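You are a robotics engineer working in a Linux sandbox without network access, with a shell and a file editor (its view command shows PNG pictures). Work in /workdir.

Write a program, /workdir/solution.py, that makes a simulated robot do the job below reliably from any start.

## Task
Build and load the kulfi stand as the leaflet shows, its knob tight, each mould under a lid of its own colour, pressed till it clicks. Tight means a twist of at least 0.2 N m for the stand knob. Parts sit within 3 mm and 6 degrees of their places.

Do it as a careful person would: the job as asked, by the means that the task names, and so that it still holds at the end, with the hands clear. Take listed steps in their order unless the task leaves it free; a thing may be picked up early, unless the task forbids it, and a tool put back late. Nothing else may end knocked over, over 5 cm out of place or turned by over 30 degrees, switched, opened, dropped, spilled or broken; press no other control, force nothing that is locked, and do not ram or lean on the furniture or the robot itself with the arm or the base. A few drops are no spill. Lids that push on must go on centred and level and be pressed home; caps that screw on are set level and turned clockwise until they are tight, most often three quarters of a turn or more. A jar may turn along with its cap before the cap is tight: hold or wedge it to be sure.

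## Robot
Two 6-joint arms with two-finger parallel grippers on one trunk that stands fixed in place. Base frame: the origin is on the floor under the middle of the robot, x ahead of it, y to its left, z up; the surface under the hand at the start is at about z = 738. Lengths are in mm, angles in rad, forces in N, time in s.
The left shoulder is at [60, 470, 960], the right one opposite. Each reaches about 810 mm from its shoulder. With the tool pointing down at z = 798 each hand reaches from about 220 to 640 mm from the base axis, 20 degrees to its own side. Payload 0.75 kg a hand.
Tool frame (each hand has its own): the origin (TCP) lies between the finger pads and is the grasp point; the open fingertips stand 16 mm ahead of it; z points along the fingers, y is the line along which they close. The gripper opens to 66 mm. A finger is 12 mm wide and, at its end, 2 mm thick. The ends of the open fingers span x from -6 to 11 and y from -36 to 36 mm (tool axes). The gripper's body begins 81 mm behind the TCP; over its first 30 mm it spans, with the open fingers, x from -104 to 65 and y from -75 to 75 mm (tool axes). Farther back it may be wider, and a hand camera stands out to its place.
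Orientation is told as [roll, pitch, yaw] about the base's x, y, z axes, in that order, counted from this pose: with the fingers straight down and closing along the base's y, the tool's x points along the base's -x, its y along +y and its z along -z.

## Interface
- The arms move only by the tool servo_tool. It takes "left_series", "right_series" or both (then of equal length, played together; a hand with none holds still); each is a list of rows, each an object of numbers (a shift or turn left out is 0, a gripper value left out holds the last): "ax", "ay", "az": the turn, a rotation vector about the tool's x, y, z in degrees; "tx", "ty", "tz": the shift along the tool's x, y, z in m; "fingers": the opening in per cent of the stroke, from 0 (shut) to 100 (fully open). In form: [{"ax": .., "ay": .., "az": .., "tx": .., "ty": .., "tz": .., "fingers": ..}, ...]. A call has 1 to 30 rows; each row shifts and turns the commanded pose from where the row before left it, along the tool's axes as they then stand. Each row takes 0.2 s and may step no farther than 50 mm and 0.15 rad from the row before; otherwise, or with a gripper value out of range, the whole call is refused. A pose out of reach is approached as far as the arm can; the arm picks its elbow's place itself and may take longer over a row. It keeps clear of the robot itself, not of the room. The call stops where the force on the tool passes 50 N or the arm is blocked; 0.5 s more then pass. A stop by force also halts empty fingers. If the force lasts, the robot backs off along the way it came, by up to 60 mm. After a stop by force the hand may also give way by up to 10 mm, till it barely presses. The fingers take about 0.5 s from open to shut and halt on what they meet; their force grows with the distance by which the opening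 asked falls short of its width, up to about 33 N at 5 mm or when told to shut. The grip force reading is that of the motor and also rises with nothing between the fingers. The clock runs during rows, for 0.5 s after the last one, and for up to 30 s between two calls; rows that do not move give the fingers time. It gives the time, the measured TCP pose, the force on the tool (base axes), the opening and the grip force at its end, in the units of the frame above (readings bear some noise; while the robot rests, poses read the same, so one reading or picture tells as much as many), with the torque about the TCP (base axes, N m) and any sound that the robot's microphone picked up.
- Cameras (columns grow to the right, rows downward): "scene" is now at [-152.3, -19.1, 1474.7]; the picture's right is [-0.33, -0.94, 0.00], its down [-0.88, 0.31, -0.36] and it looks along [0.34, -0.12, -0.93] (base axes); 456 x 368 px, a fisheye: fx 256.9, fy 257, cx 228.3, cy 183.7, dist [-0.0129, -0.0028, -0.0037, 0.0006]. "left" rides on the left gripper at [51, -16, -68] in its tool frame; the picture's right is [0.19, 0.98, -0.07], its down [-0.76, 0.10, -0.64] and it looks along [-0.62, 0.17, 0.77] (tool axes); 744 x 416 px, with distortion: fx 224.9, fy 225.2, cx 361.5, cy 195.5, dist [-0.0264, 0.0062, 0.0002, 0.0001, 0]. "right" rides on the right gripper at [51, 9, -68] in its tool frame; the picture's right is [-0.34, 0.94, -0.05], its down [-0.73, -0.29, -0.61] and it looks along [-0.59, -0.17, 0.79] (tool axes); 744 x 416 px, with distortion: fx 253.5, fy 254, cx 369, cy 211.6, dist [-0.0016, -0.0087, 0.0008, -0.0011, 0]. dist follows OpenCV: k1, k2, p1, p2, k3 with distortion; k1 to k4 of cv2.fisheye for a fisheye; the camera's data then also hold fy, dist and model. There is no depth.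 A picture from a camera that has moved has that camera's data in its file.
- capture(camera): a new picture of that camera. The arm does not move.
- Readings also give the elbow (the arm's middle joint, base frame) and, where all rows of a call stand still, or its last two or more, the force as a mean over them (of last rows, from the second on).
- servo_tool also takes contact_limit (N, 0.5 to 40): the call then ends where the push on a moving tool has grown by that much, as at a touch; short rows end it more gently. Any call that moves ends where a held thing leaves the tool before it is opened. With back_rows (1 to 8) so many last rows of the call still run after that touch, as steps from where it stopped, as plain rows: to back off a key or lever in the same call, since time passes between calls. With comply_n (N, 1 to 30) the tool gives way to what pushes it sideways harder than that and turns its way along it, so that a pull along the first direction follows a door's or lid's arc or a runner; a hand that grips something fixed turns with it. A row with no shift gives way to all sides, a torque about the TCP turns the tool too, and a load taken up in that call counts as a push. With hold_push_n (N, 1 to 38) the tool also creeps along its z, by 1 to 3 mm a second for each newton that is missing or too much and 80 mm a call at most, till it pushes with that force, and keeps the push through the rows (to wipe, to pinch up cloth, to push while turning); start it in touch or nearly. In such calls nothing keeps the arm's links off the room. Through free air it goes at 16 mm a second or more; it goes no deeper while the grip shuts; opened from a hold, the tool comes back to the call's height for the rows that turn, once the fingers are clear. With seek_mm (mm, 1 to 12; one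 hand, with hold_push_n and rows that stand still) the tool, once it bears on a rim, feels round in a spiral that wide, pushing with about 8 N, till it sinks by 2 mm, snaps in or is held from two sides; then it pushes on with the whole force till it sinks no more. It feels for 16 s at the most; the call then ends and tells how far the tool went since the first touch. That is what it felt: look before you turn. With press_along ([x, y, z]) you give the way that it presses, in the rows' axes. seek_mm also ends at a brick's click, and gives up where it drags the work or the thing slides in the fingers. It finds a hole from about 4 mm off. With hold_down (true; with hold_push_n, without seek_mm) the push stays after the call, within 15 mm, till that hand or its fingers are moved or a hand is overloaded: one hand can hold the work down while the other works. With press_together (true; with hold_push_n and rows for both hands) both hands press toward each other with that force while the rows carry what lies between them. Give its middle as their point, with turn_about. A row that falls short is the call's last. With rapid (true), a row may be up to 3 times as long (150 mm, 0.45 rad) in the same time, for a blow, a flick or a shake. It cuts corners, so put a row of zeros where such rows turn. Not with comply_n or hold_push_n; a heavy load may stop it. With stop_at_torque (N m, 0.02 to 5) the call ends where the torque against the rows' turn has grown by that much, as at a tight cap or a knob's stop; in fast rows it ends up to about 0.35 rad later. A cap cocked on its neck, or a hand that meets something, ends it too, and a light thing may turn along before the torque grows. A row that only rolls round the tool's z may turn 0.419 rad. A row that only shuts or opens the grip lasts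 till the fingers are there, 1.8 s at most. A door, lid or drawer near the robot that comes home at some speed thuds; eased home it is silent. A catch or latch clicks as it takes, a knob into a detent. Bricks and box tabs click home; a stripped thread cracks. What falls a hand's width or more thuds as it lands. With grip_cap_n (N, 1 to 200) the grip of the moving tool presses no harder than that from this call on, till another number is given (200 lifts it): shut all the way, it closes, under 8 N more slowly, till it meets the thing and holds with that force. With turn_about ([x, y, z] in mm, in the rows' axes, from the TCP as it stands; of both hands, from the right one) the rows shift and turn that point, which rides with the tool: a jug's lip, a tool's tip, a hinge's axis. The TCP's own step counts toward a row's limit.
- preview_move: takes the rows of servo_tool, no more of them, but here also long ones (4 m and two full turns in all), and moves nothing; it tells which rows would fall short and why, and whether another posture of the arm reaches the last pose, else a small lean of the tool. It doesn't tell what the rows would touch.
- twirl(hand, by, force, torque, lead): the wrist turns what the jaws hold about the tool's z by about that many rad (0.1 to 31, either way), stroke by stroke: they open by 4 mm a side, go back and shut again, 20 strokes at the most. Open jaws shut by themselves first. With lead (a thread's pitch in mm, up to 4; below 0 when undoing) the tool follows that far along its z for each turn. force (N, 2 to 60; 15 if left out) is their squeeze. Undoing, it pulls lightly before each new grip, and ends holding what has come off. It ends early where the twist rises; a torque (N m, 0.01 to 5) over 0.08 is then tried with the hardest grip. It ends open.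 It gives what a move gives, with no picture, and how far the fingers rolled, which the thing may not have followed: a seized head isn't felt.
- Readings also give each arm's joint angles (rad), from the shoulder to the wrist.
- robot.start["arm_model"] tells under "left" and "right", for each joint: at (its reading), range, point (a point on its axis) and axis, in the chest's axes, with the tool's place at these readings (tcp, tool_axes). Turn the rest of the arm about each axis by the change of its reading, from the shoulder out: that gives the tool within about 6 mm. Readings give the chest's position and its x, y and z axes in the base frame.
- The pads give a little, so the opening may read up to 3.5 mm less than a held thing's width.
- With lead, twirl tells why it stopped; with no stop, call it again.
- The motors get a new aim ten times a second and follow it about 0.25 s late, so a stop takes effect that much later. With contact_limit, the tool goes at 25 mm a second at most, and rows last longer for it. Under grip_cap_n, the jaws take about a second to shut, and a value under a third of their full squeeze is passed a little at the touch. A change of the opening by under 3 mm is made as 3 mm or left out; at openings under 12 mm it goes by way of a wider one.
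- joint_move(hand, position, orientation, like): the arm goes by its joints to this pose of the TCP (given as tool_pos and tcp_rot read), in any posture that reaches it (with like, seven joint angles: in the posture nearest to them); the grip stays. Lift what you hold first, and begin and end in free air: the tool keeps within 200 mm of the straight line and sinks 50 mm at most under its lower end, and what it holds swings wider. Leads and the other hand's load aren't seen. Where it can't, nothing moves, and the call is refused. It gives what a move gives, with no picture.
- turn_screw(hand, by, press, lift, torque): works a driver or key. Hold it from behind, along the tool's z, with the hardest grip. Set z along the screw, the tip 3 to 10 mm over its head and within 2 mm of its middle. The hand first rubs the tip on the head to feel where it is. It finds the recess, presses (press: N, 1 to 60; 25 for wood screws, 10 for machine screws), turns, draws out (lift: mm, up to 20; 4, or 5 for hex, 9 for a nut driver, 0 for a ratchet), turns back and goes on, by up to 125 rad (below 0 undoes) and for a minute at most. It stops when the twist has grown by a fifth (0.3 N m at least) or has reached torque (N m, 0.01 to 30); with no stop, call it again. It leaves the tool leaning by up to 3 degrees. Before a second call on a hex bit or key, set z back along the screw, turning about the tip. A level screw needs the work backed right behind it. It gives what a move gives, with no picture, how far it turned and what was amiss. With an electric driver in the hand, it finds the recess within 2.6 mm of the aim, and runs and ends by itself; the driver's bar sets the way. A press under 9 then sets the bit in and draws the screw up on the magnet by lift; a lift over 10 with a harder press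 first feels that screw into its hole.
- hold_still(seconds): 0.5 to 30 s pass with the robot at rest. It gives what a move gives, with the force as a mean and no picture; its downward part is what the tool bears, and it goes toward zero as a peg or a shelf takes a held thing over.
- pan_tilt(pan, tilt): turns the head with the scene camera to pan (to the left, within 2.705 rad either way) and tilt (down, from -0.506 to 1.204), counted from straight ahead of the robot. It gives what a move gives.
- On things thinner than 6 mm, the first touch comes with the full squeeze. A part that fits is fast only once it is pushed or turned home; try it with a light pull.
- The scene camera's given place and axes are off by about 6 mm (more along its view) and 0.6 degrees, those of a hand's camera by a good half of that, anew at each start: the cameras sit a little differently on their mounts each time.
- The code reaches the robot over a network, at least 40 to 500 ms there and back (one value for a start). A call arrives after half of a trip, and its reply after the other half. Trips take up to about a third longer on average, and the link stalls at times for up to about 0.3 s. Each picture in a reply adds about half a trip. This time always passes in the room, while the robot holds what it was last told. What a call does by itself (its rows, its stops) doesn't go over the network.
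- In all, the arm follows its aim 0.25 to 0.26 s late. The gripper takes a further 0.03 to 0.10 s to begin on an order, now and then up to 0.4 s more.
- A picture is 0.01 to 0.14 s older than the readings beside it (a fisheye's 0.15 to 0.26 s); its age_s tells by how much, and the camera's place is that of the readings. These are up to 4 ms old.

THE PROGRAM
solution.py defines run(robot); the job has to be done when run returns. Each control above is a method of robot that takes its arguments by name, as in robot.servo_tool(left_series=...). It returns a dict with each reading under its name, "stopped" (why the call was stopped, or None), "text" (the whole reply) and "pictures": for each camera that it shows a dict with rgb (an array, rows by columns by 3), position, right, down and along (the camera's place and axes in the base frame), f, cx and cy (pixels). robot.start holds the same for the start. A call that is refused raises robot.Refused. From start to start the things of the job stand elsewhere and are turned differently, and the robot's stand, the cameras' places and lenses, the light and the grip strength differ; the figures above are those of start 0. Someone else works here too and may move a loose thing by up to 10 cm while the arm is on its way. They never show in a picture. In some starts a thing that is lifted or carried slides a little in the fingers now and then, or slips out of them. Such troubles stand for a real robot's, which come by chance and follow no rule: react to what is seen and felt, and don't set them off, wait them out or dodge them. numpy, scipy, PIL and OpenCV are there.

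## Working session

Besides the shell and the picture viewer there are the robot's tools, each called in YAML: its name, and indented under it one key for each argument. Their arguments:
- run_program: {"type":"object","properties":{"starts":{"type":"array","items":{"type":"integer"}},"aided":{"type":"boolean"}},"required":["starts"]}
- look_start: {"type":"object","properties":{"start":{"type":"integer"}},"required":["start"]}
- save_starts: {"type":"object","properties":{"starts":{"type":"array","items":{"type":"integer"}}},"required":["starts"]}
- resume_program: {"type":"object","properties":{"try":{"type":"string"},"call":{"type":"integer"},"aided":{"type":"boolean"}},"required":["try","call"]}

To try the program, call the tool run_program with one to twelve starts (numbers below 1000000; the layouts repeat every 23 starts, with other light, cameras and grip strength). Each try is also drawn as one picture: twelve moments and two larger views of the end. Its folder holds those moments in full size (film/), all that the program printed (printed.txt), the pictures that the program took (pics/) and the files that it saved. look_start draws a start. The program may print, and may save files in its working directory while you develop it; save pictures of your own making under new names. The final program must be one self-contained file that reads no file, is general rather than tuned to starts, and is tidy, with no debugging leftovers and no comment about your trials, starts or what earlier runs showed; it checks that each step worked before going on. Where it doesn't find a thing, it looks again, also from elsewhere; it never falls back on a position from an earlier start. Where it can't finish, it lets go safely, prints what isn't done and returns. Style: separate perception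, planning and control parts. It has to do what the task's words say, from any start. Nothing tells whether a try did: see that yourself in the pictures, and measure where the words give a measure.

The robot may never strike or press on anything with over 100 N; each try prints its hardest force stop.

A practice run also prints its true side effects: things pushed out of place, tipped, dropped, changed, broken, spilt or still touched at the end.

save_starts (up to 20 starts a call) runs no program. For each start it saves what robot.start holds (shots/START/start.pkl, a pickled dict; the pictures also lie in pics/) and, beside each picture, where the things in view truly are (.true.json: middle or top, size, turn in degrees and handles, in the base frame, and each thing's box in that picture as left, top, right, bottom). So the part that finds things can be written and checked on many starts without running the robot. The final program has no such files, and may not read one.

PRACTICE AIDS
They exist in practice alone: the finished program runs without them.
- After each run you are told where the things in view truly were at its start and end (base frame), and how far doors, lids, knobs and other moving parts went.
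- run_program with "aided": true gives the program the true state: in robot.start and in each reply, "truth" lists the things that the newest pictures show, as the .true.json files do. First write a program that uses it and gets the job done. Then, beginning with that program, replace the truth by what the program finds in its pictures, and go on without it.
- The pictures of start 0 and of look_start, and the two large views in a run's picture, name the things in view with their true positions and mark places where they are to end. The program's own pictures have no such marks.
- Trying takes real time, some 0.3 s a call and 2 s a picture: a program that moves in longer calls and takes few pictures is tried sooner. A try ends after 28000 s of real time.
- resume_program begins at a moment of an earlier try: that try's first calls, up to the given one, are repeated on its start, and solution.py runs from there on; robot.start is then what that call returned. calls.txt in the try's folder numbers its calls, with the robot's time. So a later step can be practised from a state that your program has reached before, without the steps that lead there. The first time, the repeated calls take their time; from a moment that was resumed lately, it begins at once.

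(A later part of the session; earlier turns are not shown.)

run_program:
  starts: [150,145,163,141,156,157]

```text
start 150: the program ran to its end; ended at 1509 s after 715 calls; force stops 0; side effects: none; picture: runs/040_start150/film.png
truly, at the start (base frame, mm): kulfi stand base middle [480.0, 103.0, 793.0], turned -61.0 degrees; spacer tube middle [458.0, -117.0, 780.0], turned 38.0 degrees; mould holder disc middle [628.0, -136.0, 766.0], turned 5.0 degrees; pistachio kulfi mould middle [635.0, 443.0, 808.0], turned 114.0 degrees; rose kulfi mould middle [621.0, 284.0, 808.0], turned -41.0 degrees; mango kulfi mould middle [554.0, 370.0, 808.0], turned 95.0 degrees; pistachio kulfi mould middle [547.0, 290.0, 808.0], turned -34.0 degrees; rose kulfi mould middle [628.0, 364.0, 808.0], turned 58.0 degrees; mango kulfi mould middle [561.0, 450.0, 808.0], turned 129.0 degrees; stand knob middle [441.0, -178.0, 770.0], turned -148.0 degrees; green mould lid middle [408.0, 512.0, 766.0], turned -2.0 degrees; pink mould lid middle [488.0, 378.0, 768.0], turned -51.0 degrees; yellow mould lid middle [470.0, 309.0, 768.0], turned 147.0 degrees; green mould lid middle [496.0, 446.0, 768.0], turned -103.0 degrees; pink mould lid middle [412.0, 369.0, 768.0], turned -75.0 degrees; yellow mould lid middle [400.0, 293.0, 768.0], turned -168.0 degrees
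truly, at the end (base frame, mm): kulfi stand base middle [325.0, 24.0, 793.0], turned -55.0 degrees; mould holder disc middle [324.0, 25.0, 816.0], turned 34.0 degrees; pistachio kulfi mould middle [381.0, 62.0, 810.0], turned 62.0 degrees; rose kulfi mould middle [321.0, 91.0, 810.0], turned -76.0 degrees; mango kulfi mould middle [266.0, 53.0, 810.0], turned 41.0 degrees; pistachio kulfi mould middle [270.0, -13.0, 810.0], turned -87.0 degrees; rose kulfi mould middle [329.0, -41.0, 810.0], turned 7.0 degrees; mango kulfi mould middle [384.0, -4.0, 810.0], turned 76.0 degrees; stand knob middle [325.0, 24.0, 839.0], turned -116.0 degrees; green mould lid middle [270.0, -13.0, 866.0], turned -159.0 degrees; pink mould lid middle [321.0, 91.0, 866.0], turned -89.0 degrees; yellow mould lid middle [266.0, 53.0, 866.0], turned 109.0 degrees; green mould lid middle [380.0, 62.0, 866.0], turned -155.0 degrees; pink mould lid middle [329.0, -41.0, 866.0], turned -120.0 degrees; yellow mould lid middle [384.0, -4.0, 866.0], turned 161.0 degrees; mould board middle [526.0, 371.0, 768.0], turned -95.0 degrees
#562 Fitting the green lid: the green lid cannot be brought to its place.
#711 ALL DONE

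start 145: the program ran to its end; ended at 682 s after 309 calls; force stops 0; side effects: none; picture: runs/040_start145/film.png
truly, at the start (base frame, mm): kulfi stand base middle [547.0, 27.0, 783.0], turned -102.0 degrees; spacer tube middle [615.0, -140.0, 771.0], turned -123.0 degrees; mould holder disc middle [611.0, -301.0, 757.0], turned 103.0 degrees; pistachio kulfi mould middle [690.0, 375.0, 799.0], turned -136.0 degrees; mango kulfi mould middle [606.0, 304.0, 799.0], turned 103.0 degrees; rose kulfi mould middle [671.0, 216.0, 799.0], turned 68.0 degrees; pistachio kulfi mould middle [597.0, 225.0, 799.0], turned -127.0 degrees; mango kulfi mould middle [616.0, 384.0, 799.0], turned -131.0 degrees; rose kulfi mould middle [680.0, 295.0, 799.0], turned -158.0 degrees; stand knob middle [429.0, -335.0, 761.0], turned 24.0 degrees; green mould lid middle [443.0, 417.0, 759.0], turned 39.0 degrees; yellow mould lid middle [527.0, 237.0, 759.0], turned -83.0 degrees; pink mould lid middle [524.0, 301.0, 759.0], turned -155.0 degrees; green mould lid middle [534.0, 389.0, 759.0], turned -86.0 degrees; yellow mould lid middle [442.0, 242.0, 759.0], turned 160.0 degrees; pink mould lid middle [457.0, 310.0, 759.0], turned 52.0 degrees
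truly, at the end (base frame, mm): kulfi stand base middle [324.0, 25.0, 783.0], turned -60.0 degrees; spacer tube middle [324.0, 26.0, 773.0], turned -93.0 degrees; mould holder disc middle [325.0, 26.0, 807.0], turned 150.0 degrees; pistachio kulfi mould middle [690.0, 375.0, 799.0], turned -136.0 degrees; mango kulfi mould middle [606.0, 304.0, 799.0], turned 103.0 degrees; rose kulfi mould middle [671.0, 216.0, 799.0], turned 68.0 degrees; pistachio kulfi mould middle [597.0, 225.0, 799.0], turned -127.0 degrees; mango kulfi mould middle [616.0, 384.0, 799.0], turned -131.0 degrees; rose kulfi mould middle [680.0, 295.0, 799.0], turned -158.0 degrees; stand knob middle [429.0, -335.0, 761.0], turned 24.0 degrees; green mould lid middle [443.0, 417.0, 759.0], turned 39.0 degrees; yellow mould lid middle [527.0, 237.0, 759.0], turned -83.0 degrees; pink mould lid middle [524.0, 301.0, 759.0], turned -155.0 degrees; green mould lid middle [534.0, 389.0, 759.0], turned -86.0 degrees; yellow mould lid middle [442.0, 242.0, 759.0], turned 160.0 degrees; pink mould lid middle [457.0, 310.0, 759.0], turned 52.0 degrees
#172 Fitting the knob: the knob is no longer where it was.
#191 Fitting the knob: the knob is no longer where it was.
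#210 Fitting the knob: the knob is no longer where it was.
#229 Fitting the knob: the knob is no longer where it was.
#248 Fitting the knob: the knob is no longer where it was.
#267 Fitting the knob: the knob is no longer where it was.
#286 Fitting the knob: the knob is no longer where it was.
#305 Fitting the knob: the knob is no longer where it was.
#305 STOP the knob could not be fitted

start 163: the program ran to its end; ended at 1562 s after 745 calls; force stops 0; side effects: none; picture: runs/040_start163/film.png
truly, at the start (base frame, mm): kulfi stand base middle [514.0, 40.0, 774.0], turned 157.0 degrees; spacer tube middle [446.0, -331.0, 762.0], turned 9.0 degrees; mould holder disc middle [599.0, -227.0, 749.0], turned 105.0 degrees; pistachio kulfi mould middle [664.0, 332.0, 788.0], turned 126.0 degrees; rose kulfi mould middle [650.0, 185.0, 788.0], turned -170.0 degrees; mango kulfi mould middle [588.0, 265.0, 788.0], turned 143.0 degrees; pistachio kulfi mould middle [581.0, 192.0, 788.0], turned 154.0 degrees; rose kulfi mould middle [657.0, 259.0, 788.0], turned 178.0 degrees; mango kulfi mould middle [595.0, 339.0, 788.0], turned 14.0 degrees; stand knob middle [472.0, -234.0, 753.0], turned -162.0 degrees; green mould lid middle [440.0, 350.0, 751.0], turned -4.0 degrees; pink mould lid middle [529.0, 275.0, 751.0], turned 102.0 degrees; yellow mould lid middle [519.0, 198.0, 751.0], turned -79.0 degrees; green mould lid middle [518.0, 340.0, 751.0], turned -111.0 degrees; pink mould lid middle [452.0, 281.0, 751.0], turned 154.0 degrees; yellow mould lid middle [445.0, 212.0, 751.0], turned -89.0 degrees
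truly, at the end (base frame, mm): kulfi stand base middle [311.0, 23.0, 774.0], turned 169.0 degrees; mould holder disc middle [311.0, 24.0, 795.0], turned 84.0 degrees; rose kulfi mould middle [262.0, 60.0, 790.0], turned 122.0 degrees; mango kulfi mould middle [256.0, -2.0, 790.0], turned 75.0 degrees; pistachio kulfi mould middle [304.0, -37.0, 790.0], turned 149.0 degrees; rose kulfi mould middle [361.0, -12.0, 790.0], turned 143.0 degrees; mango kulfi mould middle [367.0, 49.0, 790.0], turned -23.0 degrees; stand knob middle [311.0, 23.0, 817.0], turned 73.0 degrees; green mould lid middle [304.0, -37.0, 841.0], turned -47.0 degrees; pink mould lid middle [262.0, 60.0, 841.0], turned 68.0 degrees; yellow mould lid middle [256.0, -2.0, 841.0], turned -116.0 degrees; green mould lid middle [317.0, 85.0, 841.0], turned -150.0 degrees; pink mould lid middle [361.0, -12.0, 841.0], turned 125.0 degrees; yellow mould lid middle [367.0, 49.0, 841.0], turned -112.0 degrees; mould board middle [559.0, 269.0, 751.0], turned -95.0 degrees; lid board middle [559.0, -237.0, 745.0], turned -93.0 degrees
#631 Fitting the pink lid: the fingers missed the pink lid.
#741 ALL DONE

start 141: the program ran to its end; ended at 1529 s after 753 calls; force stops 0; side effects: none; picture: runs/040_start141/film.png
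truly, at the start (base frame, mm): kulfi stand base middle [590.0, 19.0, 788.0], turned 13.0 degrees; spacer tube middle [398.0, -179.0, 776.0], turned -178.0 degrees; mould holder disc middle [573.0, -322.0, 763.0], turned 119.0 degrees; mango kulfi mould middle [566.0, 262.0, 803.0], turned 69.0 degrees; rose kulfi mould middle [652.0, 203.0, 803.0], turned -67.0 degrees; pistachio kulfi mould middle [618.0, 352.0, 803.0], turned 73.0 degrees; mango kulfi mould middle [549.0, 337.0, 803.0], turned 62.0 degrees; rose kulfi mould middle [635.0, 278.0, 803.0], turned -55.0 degrees; pistachio kulfi mould middle [582.0, 188.0, 803.0], turned -171.0 degrees; stand knob middle [376.0, -300.0, 767.0], turned 16.0 degrees; yellow mould lid middle [486.0, 151.0, 764.0], turned 81.0 degrees; pink mould lid middle [494.0, 254.0, 764.0], turned -43.0 degrees; green mould lid middle [431.0, 389.0, 756.0], turned -88.0 degrees; yellow mould lid middle [396.0, 171.0, 761.0], turned -103.0 degrees; pink mould lid middle [434.0, 218.0, 764.0], turned -69.0 degrees; green mould lid middle [485.0, 326.0, 764.0], turned -88.0 degrees
truly, at the end (base frame, mm): kulfi stand base middle [318.0, 17.0, 788.0], turned 19.0 degrees; mould holder disc middle [318.0, 17.0, 810.0], turned 163.0 degrees; mango kulfi mould middle [365.0, 59.0, 805.0], turned 37.0 degrees; rose kulfi mould middle [305.0, 79.0, 805.0], turned -140.0 degrees; pistachio kulfi mould middle [379.0, -2.0, 805.0], turned 25.0 degrees; mango kulfi mould middle [272.0, -25.0, 805.0], turned 10.0 degrees; rose kulfi mould middle [332.0, -45.0, 805.0], turned -130.0 degrees; pistachio kulfi mould middle [258.0, 35.0, 805.0], turned 159.0 degrees; stand knob middle [318.0, 17.0, 833.0], turned -25.0 degrees; yellow mould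 lid middle [364.0, 60.0, 858.0], turned 64.0 degrees; pink mould lid middle [305.0, 79.0, 858.0], turned -70.0 degrees; green mould lid middle [379.0, -2.0, 858.0], turned 167.0 degrees; yellow mould lid middle [272.0, -25.0, 858.0], turned -116.0 degrees; pink mould lid middle [332.0, -45.0, 858.0], turned -99.0 degrees; green mould lid middle [258.0, 35.0, 858.0], turned -134.0 degrees; lid board middle [496.0, -285.0, 759.0], turned -97.0 degrees
#749 ALL DONE

start 156: the program ran to its end; ended at 1507 s after 716 calls; force stops 0; side effects: none; picture: runs/040_start156/film.png
truly, at the start (base frame, mm): kulfi stand base middle [516.0, 60.0, 793.0], turned -94.0 degrees; spacer tube middle [472.0, -169.0, 781.0], turned -170.0 degrees; mould holder disc middle [652.0, -184.0, 766.0], turned -157.0 degrees; mango kulfi mould middle [606.0, 356.0, 808.0], turned 38.0 degrees; pistachio kulfi mould middle [692.0, 423.0, 808.0], turned 51.0 degrees; rose kulfi mould middle [666.0, 265.0, 808.0], turned -99.0 degrees; mango kulfi mould middle [619.0, 434.0, 808.0], turned -134.0 degrees; pistachio kulfi mould middle [593.0, 277.0, 808.0], turned 116.0 degrees; rose kulfi mould middle [679.0, 344.0, 808.0], turned 76.0 degrees; stand knob middle [477.0, -260.0, 770.0], turned 49.0 degrees; yellow mould lid middle [528.0, 299.0, 768.0], turned 42.0 degrees; green mould lid middle [479.0, 462.0, 768.0], turned 135.0 degrees; pink mould lid middle [536.0, 380.0, 768.0], turned 115.0 degrees; yellow mould lid middle [436.0, 312.0, 768.0], turned 95.0 degrees; green mould lid middle [552.0, 450.0, 768.0], turned -153.0 degrees; pink mould lid middle [441.0, 372.0, 768.0], turned 26.0 degrees
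truly, at the end (base frame, mm): kulfi stand base middle [325.0, 24.0, 793.0], turned -76.0 degrees; mould holder disc middle [325.0, 24.0, 816.0], turned -125.0 degrees; mango kulfi mould middle [288.0, -29.0, 810.0], turned -14.0 degrees; pistachio kulfi mould middle [298.0, 84.0, 810.0], turned -38.0 degrees; rose kulfi mould middle [260.0, 29.0, 810.0], turned -113.0 degrees; mango kulfi mould middle [364.0, 79.0, 810.0], turned -179.0 degrees; pistachio kulfi mould middle [352.0, -36.0, 810.0], turned 50.0 degrees; rose kulfi mould middle [392.0, 19.0, 810.0], turned 33.0 degrees; stand knob middle [325.0, 24.0, 840.0], turned -167.0 degrees; yellow mould lid middle [364.0, 79.0, 866.0], turned 13.0 degrees; green mould lid middle [352.0, -36.0, 866.0], turned 29.0 degrees; pink mould lid middle [260.0, 29.0, 866.0], turned 63.0 degrees; yellow mould lid middle [288.0, -29.0, 866.0], turned 49.0 degrees; green mould lid middle [298.0, 84.0, 866.0], turned 147.0 degrees; pink mould lid middle [392.0, 19.0, 866.0], turned -11.0 degrees; mould board middle [578.0, 361.0, 768.0], turned -99.0 degrees
#712 ALL DONE

start 157: the program ran to its end; ended at 1475 s after 723 calls; force stops 0; side effects: none; picture: runs/040_start157/film.png
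truly, at the start (base frame, mm): kulfi stand base middle [527.0, 98.0, 784.0], turned -86.0 degrees; spacer tube middle [439.0, -143.0, 772.0], turned 169.0 degrees; mould holder disc middle [614.0, -184.0, 759.0], turned -33.0 degrees; pistachio kulfi mould middle [596.0, 421.0, 798.0], turned -88.0 degrees; rose kulfi mould middle [604.0, 271.0, 798.0], turned -40.0 degrees; mango kulfi mould middle [530.0, 342.0, 798.0], turned 127.0 degrees; pistachio kulfi mould middle [534.0, 267.0, 798.0], turned 13.0 degrees; rose kulfi mould middle [600.0, 346.0, 798.0], turned -7.0 degrees; mango kulfi mould middle [526.0, 417.0, 798.0], turned -164.0 degrees; stand knob middle [509.0, -270.0, 763.0], turned -149.0 degrees; green mould lid middle [372.0, 447.0, 759.0], turned 103.0 degrees; pink mould lid middle [464.0, 327.0, 760.0], turned -63.0 degrees; yellow mould lid middle [470.0, 264.0, 760.0], turned -2.0 degrees; green mould lid middle [464.0, 416.0, 760.0], turned 121.0 degrees; pink mould lid middle [398.0, 324.0, 760.0], turned -139.0 degrees; yellow mould lid middle [406.0, 255.0, 760.0], turned -22.0 degrees
truly, at the end (base frame, mm): kulfi stand base middle [312.0, 11.0, 784.0], turned -33.0 degrees; mould holder disc middle [313.0, 12.0, 806.0], turned 9.0 degrees; mango kulfi mould middle [252.0, 2.0, 800.0], turned 89.0 degrees; pistachio kulfi mould middle [291.0, -46.0, 800.0], turned -17.0 degrees; rose kulfi mould middle [352.0, -37.0, 800.0], turned -67.0 degrees; mango kulfi mould middle [375.0, 21.0, 800.0], turned 149.0 degrees; stand knob middle [312.0, 11.0, 828.0], turned -40.0 degrees; green mould lid middle [291.0, -46.0, 853.0], turned -143.0 degrees; pink mould lid middle [274.0, 60.0, 853.0], turned -97.0 degrees; yellow mould lid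 middle [252.0, 2.0, 853.0], turned -46.0 degrees; green mould lid middle [336.0, 70.0, 853.0], turned 78.0 degrees; pink mould lid middle [352.0, -37.0, 853.0], turned 137.0 degrees; yellow mould lid middle [375.0, 21.0, 853.0], turned -46.0 degrees; mould board middle [505.0, 341.0, 761.0], turned -87.0 degrees
#633 Fitting the pink lid: the fingers missed the pink lid.
#719 ALL DONE
```

```bash
cd /workdir; grep -n "=====" runs/040_start145/out.txt; awk '/===== 3/{f=1} f' runs/040_start145/out.txt | head -40 | cut -c1-220; cat dev/show.py
```

```text
3:===== 1 tube t=102
34:===== 2 disc t=276
55:===== 3 knob t=352
===== 3 knob t=352
  fit recognise knob [166, 169] sup 0.71 seen 1.00 p [ 427.8 -334.6  746.1] d [ 0.2  0.3 -0.4] ax [-0.1 -0. ]
  fit recognise knob [166, 169] sup 0.16 seen 1.00 p [ 428.2 -376.9  743.5] d [ 0.7  3.  -3. ] ax [-0. -0.]
  fit recognise knob [166, 169] sup 0.00 seen 0.24 p [ 410.  -452.4  746.5] d [0. 0. 0.] ax [-0.  0.]
  fit recognise knob [172] sup 0.46 seen 1.00 p [ 431.9 -334.9  740.6] d [ 2.1 -0.3 -5.5] ax [-0.1  0. ]
!!!! #172 Fitting the knob: the knob is no longer where it was.
  fit recognise stand [177, 180] sup 0.95 seen 0.77 p [323.6  23.4 741.2] d [-0.1  0.3  1.5] ax [0.2 0.2]
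  fit recognise stand [177, 180] sup 0.95 seen 0.77 p [323.6  23.4 741.2] d [-0.1  0.3  1.5] ax [0.2 0.2]
  fit recognise stand [177, 180] sup 0.95 seen 0.77 p [323.6  23.4 741.2] d [-0.1  0.3  1.5] ax [0.2 0.2]
  fit recognise knob [185, 188] sup 0.71 seen 1.00 p [ 427.6 -334.6  746.6] d [-0.2  0.1  0.5] ax [-0.1  0. ]
  fit recognise knob [185, 188] sup 0.17 seen 1.00 p [ 430.4 -378.9  740.7] d [ 2.7  0.7 -5.4] ax [-0.1 -0. ]
  fit recognise knob [185, 188] sup 0.00 seen 0.25 p [ 410.3 -452.1  746.1] d [0. 0. 0.] ax [-0.1 -0. ]
  fit recognise knob [191] sup 0.46 seen 1.00 p [ 431.6 -335.1  741.1] d [ 2.  -0.5 -5.5] ax [-0.1  0. ]
!!!! #191 Fitting the knob: the knob is no longer where it was.
  fit recognise stand [196, 199] sup 0.96 seen 0.78 p [323.5  23.5 741.2] d [-0.1  0.1  0.1] ax [0.2 0.1]
  fit recognise stand [196, 199] sup 0.96 seen 0.78 p [323.5  23.5 741.2] d [-0.1  0.1  0.1] ax [0.2 0.2]
  fit recognise stand [196, 199] sup 0.96 seen 0.78 p [323.5  23.5 741.2] d [-0.1  0.1  0. ] ax [0.2 0.1]
  fit recognise knob [204, 207] sup 0.72 seen 1.00 p [ 427.6 -334.9  746.8] d [-0.  -0.3  0.1] ax [-0.1 -0. ]
  fit recognise knob [204, 207] sup 0.17 seen 1.00 p [ 427.4 -375.8  745.3] d [ 2.3  1.3 -1.3] ax [-0.1  0. ]
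  fit recognise knob [204, 207] sup 0.00 seen 0.27 p [ 410.1 -449.6  746.6] d [0. 0. 0.] ax [-0.1  0. ]
  fit recognise knob [210] sup 0.49 seen 1.00 p [ 431.8 -335.2  741. ] d [ 2.2 -0.3 -5.8] ax [-0.1 -0. ]
!!!! #210 Fitting the knob: the knob is no longer where it was.
  fit recognise stand [215, 218] sup 0.94 seen 0.78 p [323.7  23.5 741. ] d [ 0.1 -0.  -0.2] ax [0.2 0.1]
  fit recognise stand [215, 218] sup 0.94 seen 0.78 p [323.7  23.5 741. ] d [ 0.1 -0.  -0.2] ax [0.2 0.1]
  fit recognise stand [215, 218] sup 0.94 seen 0.78 p [323.7  23.5 741. ] d [ 0.1 -0.  -0.2] ax [0.2 0.1]
  fit recognise knob [223, 226] sup 0.68 seen 1.00 p [ 427.7 -335.   746.9] d [ 0.1 -0.1  0.2] ax [-0.2 -0. ]
  fit recognise knob [223, 226] sup 0.19 seen 1.00 p [ 429.5 -379.4  741. ] d [ 1.9  0.5 -5.7] ax [-0.1 -0. ]
  fit recognise knob [223, 226] sup 0.00 seen 0.25 p [ 410.1 -452.4  746.8] d [0. 0. 0.] ax [-0.1 -0. ]
  fit recognise knob [229] sup 0.43 seen 1.00 p [ 432.  -335.2  740.2] d [ 2.3 -0.3 -6.8] ax [-0.2 -0.1]
!!!! #229 Fitting the knob: the knob is no longer where it was.
  fit recognise stand [234, 237] sup 0.94 seen 0.77 p [323.8  23.5 741.2] d [0.1 0.  0.2] ax [0.2 0.2]
  fit recognise stand [234, 237] sup 0.94 seen 0.77 p [323.8  23.5 741.2] d [0.1 0.  0.2] ax [0.2 0.2]
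  fit recognise stand [234, 237] sup 0.94 seen 0.77 p [323.8  23.5 741.2] d [0.1 0.  0.2] ax [0.2 0.2]
  fit recognise knob [242, 245] sup 0.72 seen 1.00 p [ 427.7 -334.7  746.4] d [-0.   0.3 -0.5] ax [-0.2 -0.1]
  fit recognise knob [242, 245] sup 0.20 seen 1.00 p [ 428.1 -376.3  744.3] d [ 2.9  1.2 -2.7] ax [-0.2 -0. ]
  fit recognise knob [242, 245] sup 0.00 seen 0.25 p [ 410.2 -452.5  746.9] d [0. 0. 0.] ax [-0.2 -0. ]
  fit recognise knob [248] sup 0.54 seen 1.00 p [ 432.3 -334.8  738.9] d [ 2.6 -0.1 -7.5] ax [-0.2 -0. ]
!!!! #248 Fitting the knob: the knob is no longer where it was.
  fit recognise stand [253, 256] sup 0.95 seen 0.78 p [323.6  23.4 741.1] d [-0.2 -0.1 -0.1] ax [0.2 0.1]
  fit recognise stand [253, 256] sup 0.95 seen 0.78 p [323.6  23.4 741.1] d [-0.2 -0.1 -0.1] ax [0.2 0.1]
from common import *
def load(run,only=None):
    R,M=pickle.load(open(glob.glob(f'/workdir/runs/{run}/views.pkl')[0],'rb'));models={}
    for h,d in M.items():
        m=ArmModel.__new__(ArmModel);m.__dict__.update(d);m.given_mount=Pose(*m.given_mount);models[h]=m
    V={}
    for r in R:
        if only and r['n'] not in only: continue
        if r['pic']['rgb'].ndim<3: r['pic']['rgb']=cv2.imdecode(r['pic']['rgb'],1)
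        v=models[r['hand']].view(r['pic'],r['gap']);v.rec=r;V[r['n']]=v
    return V,models
def part_of(f): return Part(globals()[f[0][0].upper()],f[0][1],f[1],Pose(*f[2]))
def crop(v,p,size,draw=True,more=()):
    px=v.project(p.pose.at(p.surface()));lo=(px.min(0)-8).clip(0,[700,380]);hi=(px.max(0)+8).clip(40,[744,416]);k=size/(hi-lo).max()
    lo=lo.astype(int);hi=hi.astype(int);im=cv2.resize(v.rgb.astype(np.uint8),None,fx=k,fy=k,interpolation=cv2.INTER_CUBIC)
    if draw:
        for q in (p,*more): dots(im,v,q.edges,q.pose,q.scale,(0,255,255) if q.colour else (255,0,0),k,14)
    a,b=(lo*k).astype(int),(hi*k).astype(int);im=im[a[1]:b[1],a[0]:b[0]].copy();cv2.putText(im,str(v.rec['n']),(2,12),0,.45,(255,255,0));return im
if __name__=='__main__':
    V,M=load(sys.argv[1],[int(n.strip('rf')) for n in sys.argv[4:]]);ims=[]
    for n in sys.argv[4:]:
        v=V[int(n.strip('rf'))];F=v.rec['fits']
        if 'f' in n or not F:
            im=v.rgb.astype(np.uint8)
            if 'r' not in n:
                for f in F:
                    if f[0]: p=part_of(f);dots(im,v,p.edges,p.pose,p.scale,(0,255,255) if f[3]>.6 else (255,0,0),1,12)
            cv2.putText(im,n,(2,12),0,.45,(255,255,0));ims.append(im if 'f' in n else cv2.resize(im,None,fx=int(sys.argv[2])/744,fy=int(sys.argv[2])/744))
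        else: ims.append(crop(v,part_of(max(F[::-1],key=lambda f:f[3]>.3)),int(sys.argv[2]),'r' not in n))
    save(ims,int(sys.argv[3]))
```

View /workdir/runs/040_start150/film.png

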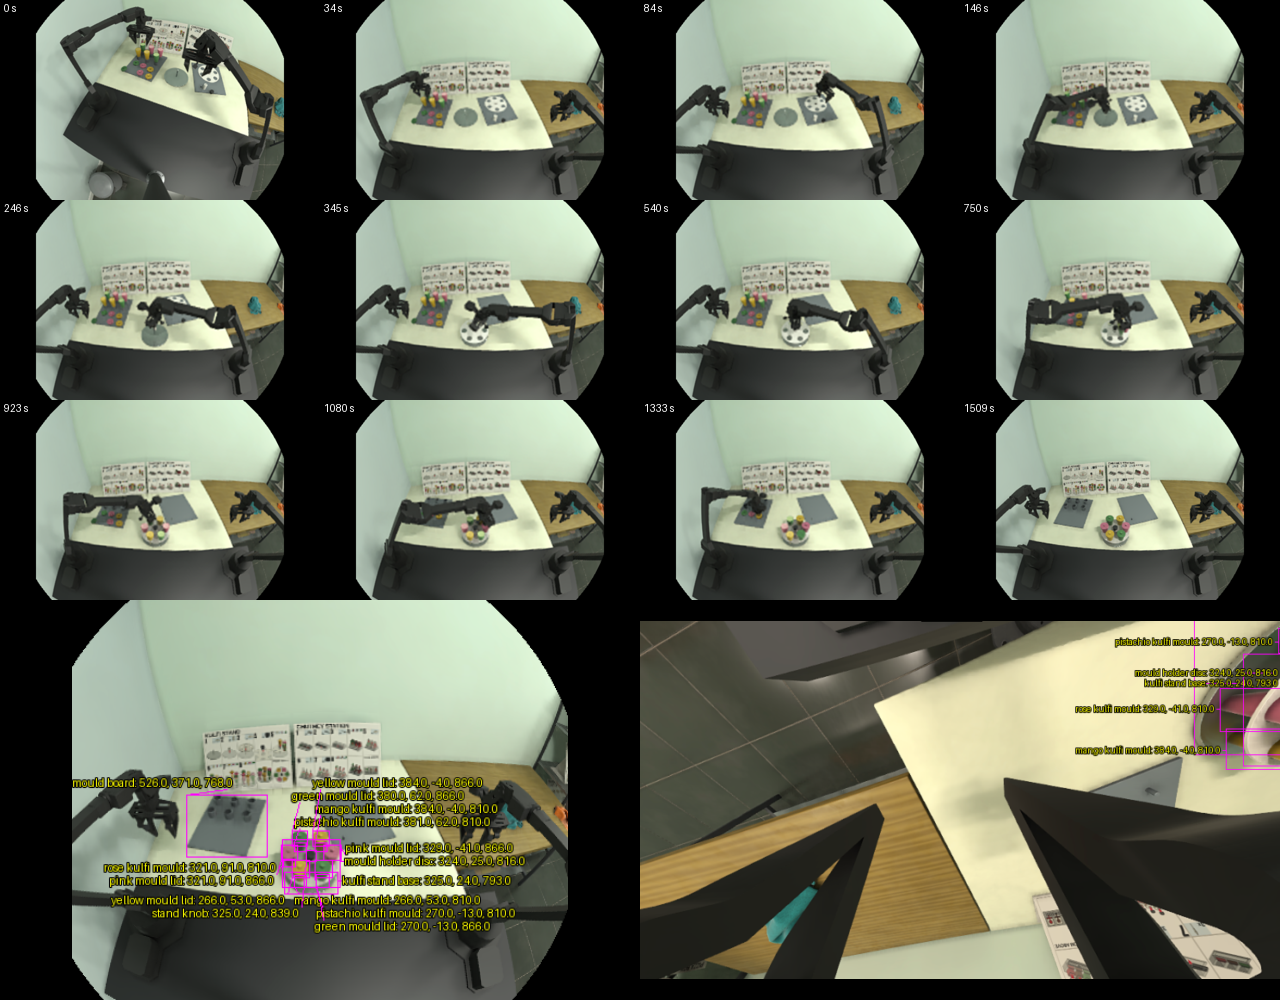

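```bash
cd /workdir/dev && python show.py 040_start145 330 4 166 166r 169 169r 172 172r 248 172f; cd ..; cat src/c_parts.py
```

```text
# ----------------------------------------------------------------------------------------------
# Perception: the parts
# ----------------------------------------------------------------------------------------------

TABLE_TINT = (1.0, 0.97, 0.92)

# Hue in degrees, how far it spreads, the least saturation, and the share of white in a mould's filling.
HUES = {"yellow": (44, 14, 0.32, 0.55), "pink": (338, 22, 0.14, 0.87), "green": (102, 32, 0.16, 0.62)}

HOLE_RING = 58.6
HOLE_PLACES = HOLE_RING * heading(np.arange(6) * np.pi / 3)


def cone(low_radius, low, high_radius, high, channel, count=32):
    """The silhouette of a cone or cylinder."""
    slope = (high_radius - low_radius) / (high - low)
    return [Ring(high_radius, high, channel, -1, slope, count=count),
            Ring(low_radius, low, channel, 1, slope, count=count),
            Flank(low_radius, low, high_radius, high, channel, 1 + int(count * (high - low) / high_radius / 9))]


# profile: (radius, height) from the foot up; body: the cone that shows from afar; focus: height of
# the edges that place it best; grip: (radius, height) where the pads take it; wobble: how far it may
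# lean as it stands; size_doubt: how far its edges may belie its size; edges: what shows from near by,
# with "own" for the part's colour.
Kind = namedtuple("Kind", "name profile body focus grip wobble size_doubt edges")
BASE = Kind("base", [(81, 0), (81, 9), (3.7, 9), (3.7, 79.3)], (81, 0, 81, 7), 9, (3.7, 58), 0.001, 0.005,
            [Ring(81, 8.8, "any", -1, count=96)])
TUBE = Kind("tube", [(10.3, 0), (10.3, 42.4)], (10.3, 0, 10.3, 42), 42, (10.3, 28), 0.005, 0.02,
            cone(10.3, 0, 10.3, 42.2, "any", 24) + [Ring(10.3, 42.2, "light", 1, count=24), Ring(4, 42.4, "dark", count=24)])
DISC = Kind("disc", [(81, 0), (81, 3.5), (11.3, 3.5), (11.3, 17)], None, 3.5, (11.3, 9), 0.002, 0.001,
            [Ring(81, 3.5, "light", count=64)]
            + [Ring(15.7, 3.5, "dark", middle=place[:2], count=20) for place in HOLE_PLACES])
KNOB = Kind("knob", [(8.3, 0), (8.3, 8), (13, 12.5), (13, 24.6)], (12, 6, 13, 24.5), 18, (12.8, 17.5), 0.005, 0.02,
            [Ring(12.6, 23.4, "dark", -1)] + cone(13, 12.1, 13.1, 22.2, "dark")[1:])
MOULD = Kind("mould", [(8.8, 0), (12.5, 30), (16, 60), (20, 91.7)], (12.5, 30, 19.5, 92), 91, (18.5, 80), 0.01, 0.02,
             [Ring(18.4, 91.3, "own fill", 1), Ring(20, 91.2, "own", -1, 0.12), Flank(13.4, 35, 20.3, 91, "own", 8)])
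LID = Kind("lid", [(22.7, 0), (22.7, 11), (6.3, 11), (6.3, 20.3)], (22.7, 0, 22.7, 11), 5, (6.3, 15), 0.2, 0.02,
           cone(22.2, 0, 22.5, 10.2, "own hue"))
UPTURNED_LID = LID._replace(grip=(22.5, 5))

# For the parts that can come to lie on their side: their tilt and their silhouette.
LYING = {"tube": (90 * DEG, cone(10.3, 0, 10.3, 42.2, "any", 24)),
         "knob": (85 * DEG, cone(13, 12.1, 13, 23.4, "dark") + cone(8.3, 0, 8.3, 8, "dark", 24)[1:]),
         "mould": (83 * DEG, cone(8.8, 0, 20.2, 91.2, "own hue"))}


class Part:
    """One part of the kit and where it is believed to be; its origin is the middle of its foot."""

    slack = 0.9     # pixels by which its edges may miss their places

    def __init__(self, kind, colour=None, scale=1.06, pose=upright(np.zeros(3))):
        self.kind, self.colour, self.scale, self.pose = kind, colour, scale, pose

    def __str__(self):
        return f"{self.colour or ''} {self.kind.name}".strip()

    @property
    def edges(self):
        lies = self.kind.name in LYING and self.pose.R[2, 2] < 0.5
        return [edge._replace(channel=edge.channel.replace("own", self.colour or ""))
                for edge in (LYING[self.kind.name][1] if lies else self.kind.edges)]

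    @property
    def height(self):
        return self.kind.profile[-1][1] * self.scale

    @property
    def radius(self):
        return max(self.kind.profile)[0] * self.scale

    def at(self, height):
        """The point on the part's axis at a height of its profile."""
        return self.pose.at(height * self.scale * UP)

    def surface(self):
        """Points on the part's surface, in its own frame."""
        around = heading(np.arange(24) * np.pi / 12)
        return self.scale * np.concatenate([around * radius + UP * z for radius, z in self.kind.profile])

    def hides(self, points, eye):
        """Which of the points the part hides from an eye."""
        rays, size = unit(eye - points), np.hypot(self.radius, self.height / 2)
        distances = np.sum((self.pose.at(self.height / 2 * UP) - points) * rays, axis=1)[:, None] + np.arange(-size, size, 2.5)
        along = self.pose.local(points[:, None] + rays[:, None] * np.maximum(distances, 4)[..., None]) / self.scale
        radii, heights = np.transpose(self.kind.profile)
        return (length(along[..., :2]) < np.interp(along[..., 2], heights, radii + 1.5, 0, 0)).any(axis=1)


class Stand:
    """The base with all that is mounted on it, seen and moved as one."""

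    kind = DISC

    def __init__(self, base):
        self.parts, self.scale, self.radius = [base], base.scale, base.radius

    def __str__(self):
        return "stand"

    @property
    def pose(self):
        return self.parts[0].pose

    @pose.setter
    def pose(self, pose):
        before, after = (upright(end.p, bearing(end.R[:, 0])) for end in (self.pose, pose))
        for part in self.parts:
            part.pose = after @ before.inverse() @ part.pose

    @property
    def slack(self):
        return min(0.8 + 0.1 * len(self.parts), 2.0)

    @property
    def edges(self):
        """The rings of its parts, less those that a later part covers."""
        rings = []
        for part in self.parts:
            place = self.pose.inverse() @ part.pose
            place = Pose(place.p / self.scale, place.R)
            rings = [ring for ring in rings if length(place.p[:2] - ring.middle) + ring.radius > part.radius / self.scale + 4]
            for ring in (edge for edge in part.edges if isinstance(edge, Ring)):
                *middle, z = place.at([*ring.middle, ring.z])
                rings.append(ring._replace(middle=middle, z=z))
        return rings


def table_places(height, step):
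    """A grid over the part of the table on which things may stand."""
    return np.stack(np.meshgrid(np.arange(240, 730, step), np.arange(-470, 590, step), height), -1).reshape(-1, 3)


def ramp(value, low, high):
    return np.clip((value - low) / (high - low), 0, 1)


def paints(balanced):
    """For each colour, how much each pixel of a white-balanced image looks like it."""
    hue, saturation, _ = np.moveaxis(cv2.cvtColor(balanced, cv2.COLOR_RGB2HSV), -1, 0)
    return {colour: ramp(abs(wrap(hue - middle, 360)), spread + 10, spread) * ramp(saturation / least, 0.7, 1.3)
            for colour, (middle, spread, least, _) in HUES.items()}


def bright_shade(shades):
    """The typical colour of the brighter half of some pixels."""
    shades = shades[shades.sum(axis=-1) > 0]
    return np.median(shades[shades.sum(axis=1) >= np.median(shades.sum(axis=1))], axis=0)


def paint_masks(view, table):
    """Adds to a view of the whole table, as channels, which pixels may belong to which part."""
    relative = view.rgb / bright_shade(sample(view.rgb, view.project(table_places(table, 10.0))))
    balanced = relative * np.float32(TABLE_TINT)
    for colour, paint in paints(balanced).items():
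        view.masks[colour + " paint"] = paint
        view.masks[colour + " pale"] = paint * ramp(balanced.min(axis=2) / HUES[colour][3], 0.65, 1.0)
    _, saturation, value = np.moveaxis(cv2.cvtColor(balanced, cv2.COLOR_RGB2HSV), -1, 0)
    view.masks["tube"] = 2 * value
    view.masks["base"] = ramp(length(relative - 1), 0.1, 0.45)
    view.masks["knob"] = ramp(value, 0.52, 0.36) * ramp(saturation, 0.5, 0.3)


def spot(view, part, table, count=1):
    """The likeliest places of a part in a view of the whole table."""
    places = table_places(table + 5, 4.0)
    if part.kind is DISC:
        return best_first(match for yaw in np.arange(5) * 12 * DEG
                          for match in search([view], part.edges, about(2, yaw), part.scale, places, blur=0.9))[:1]
    shape = cone(*part.kind.body, part.colour + " paint" if part.colour else part.kind.name, 24)
    if part.kind is MOULD:
        shape.append(Ring(18, 91, part.colour + " pale", count=40))
    return search([view], shape, np.eye(3), part.scale, places, count, blur=1.2, hidden=0.1)


def blank_out(view, part, grow=1):
    view.clear[view.hull(part.pose.at(part.surface()), grow)] = 0


def spot_kit(view, table):
    """All parts, roughly placed. Each one that is found is blanked out before the next is sought."""
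    paint_masks(view, table)
    disc = Part(DISC)
    pose = spot(view, disc, table)[0].pose
    scale = max(np.arange(0.92, 1.2, 0.02), key=lambda scale: search(
        [view], disc.edges, pose.R, scale, pose.p + level_grid(8, 2), blur=0.9)[0].score)
    parts = []
    for kind in (DISC, MOULD, LID, BASE, KNOB, TUBE):
        for colour in COLOURS if kind in (MOULD, LID) else [None]:
            for match in spot(view, Part(kind, colour, scale), table, 2 if colour else 1):
                parts.append(Part(kind, colour, scale, match.pose))
                blank_out(view, parts[-1])
    return parts
```

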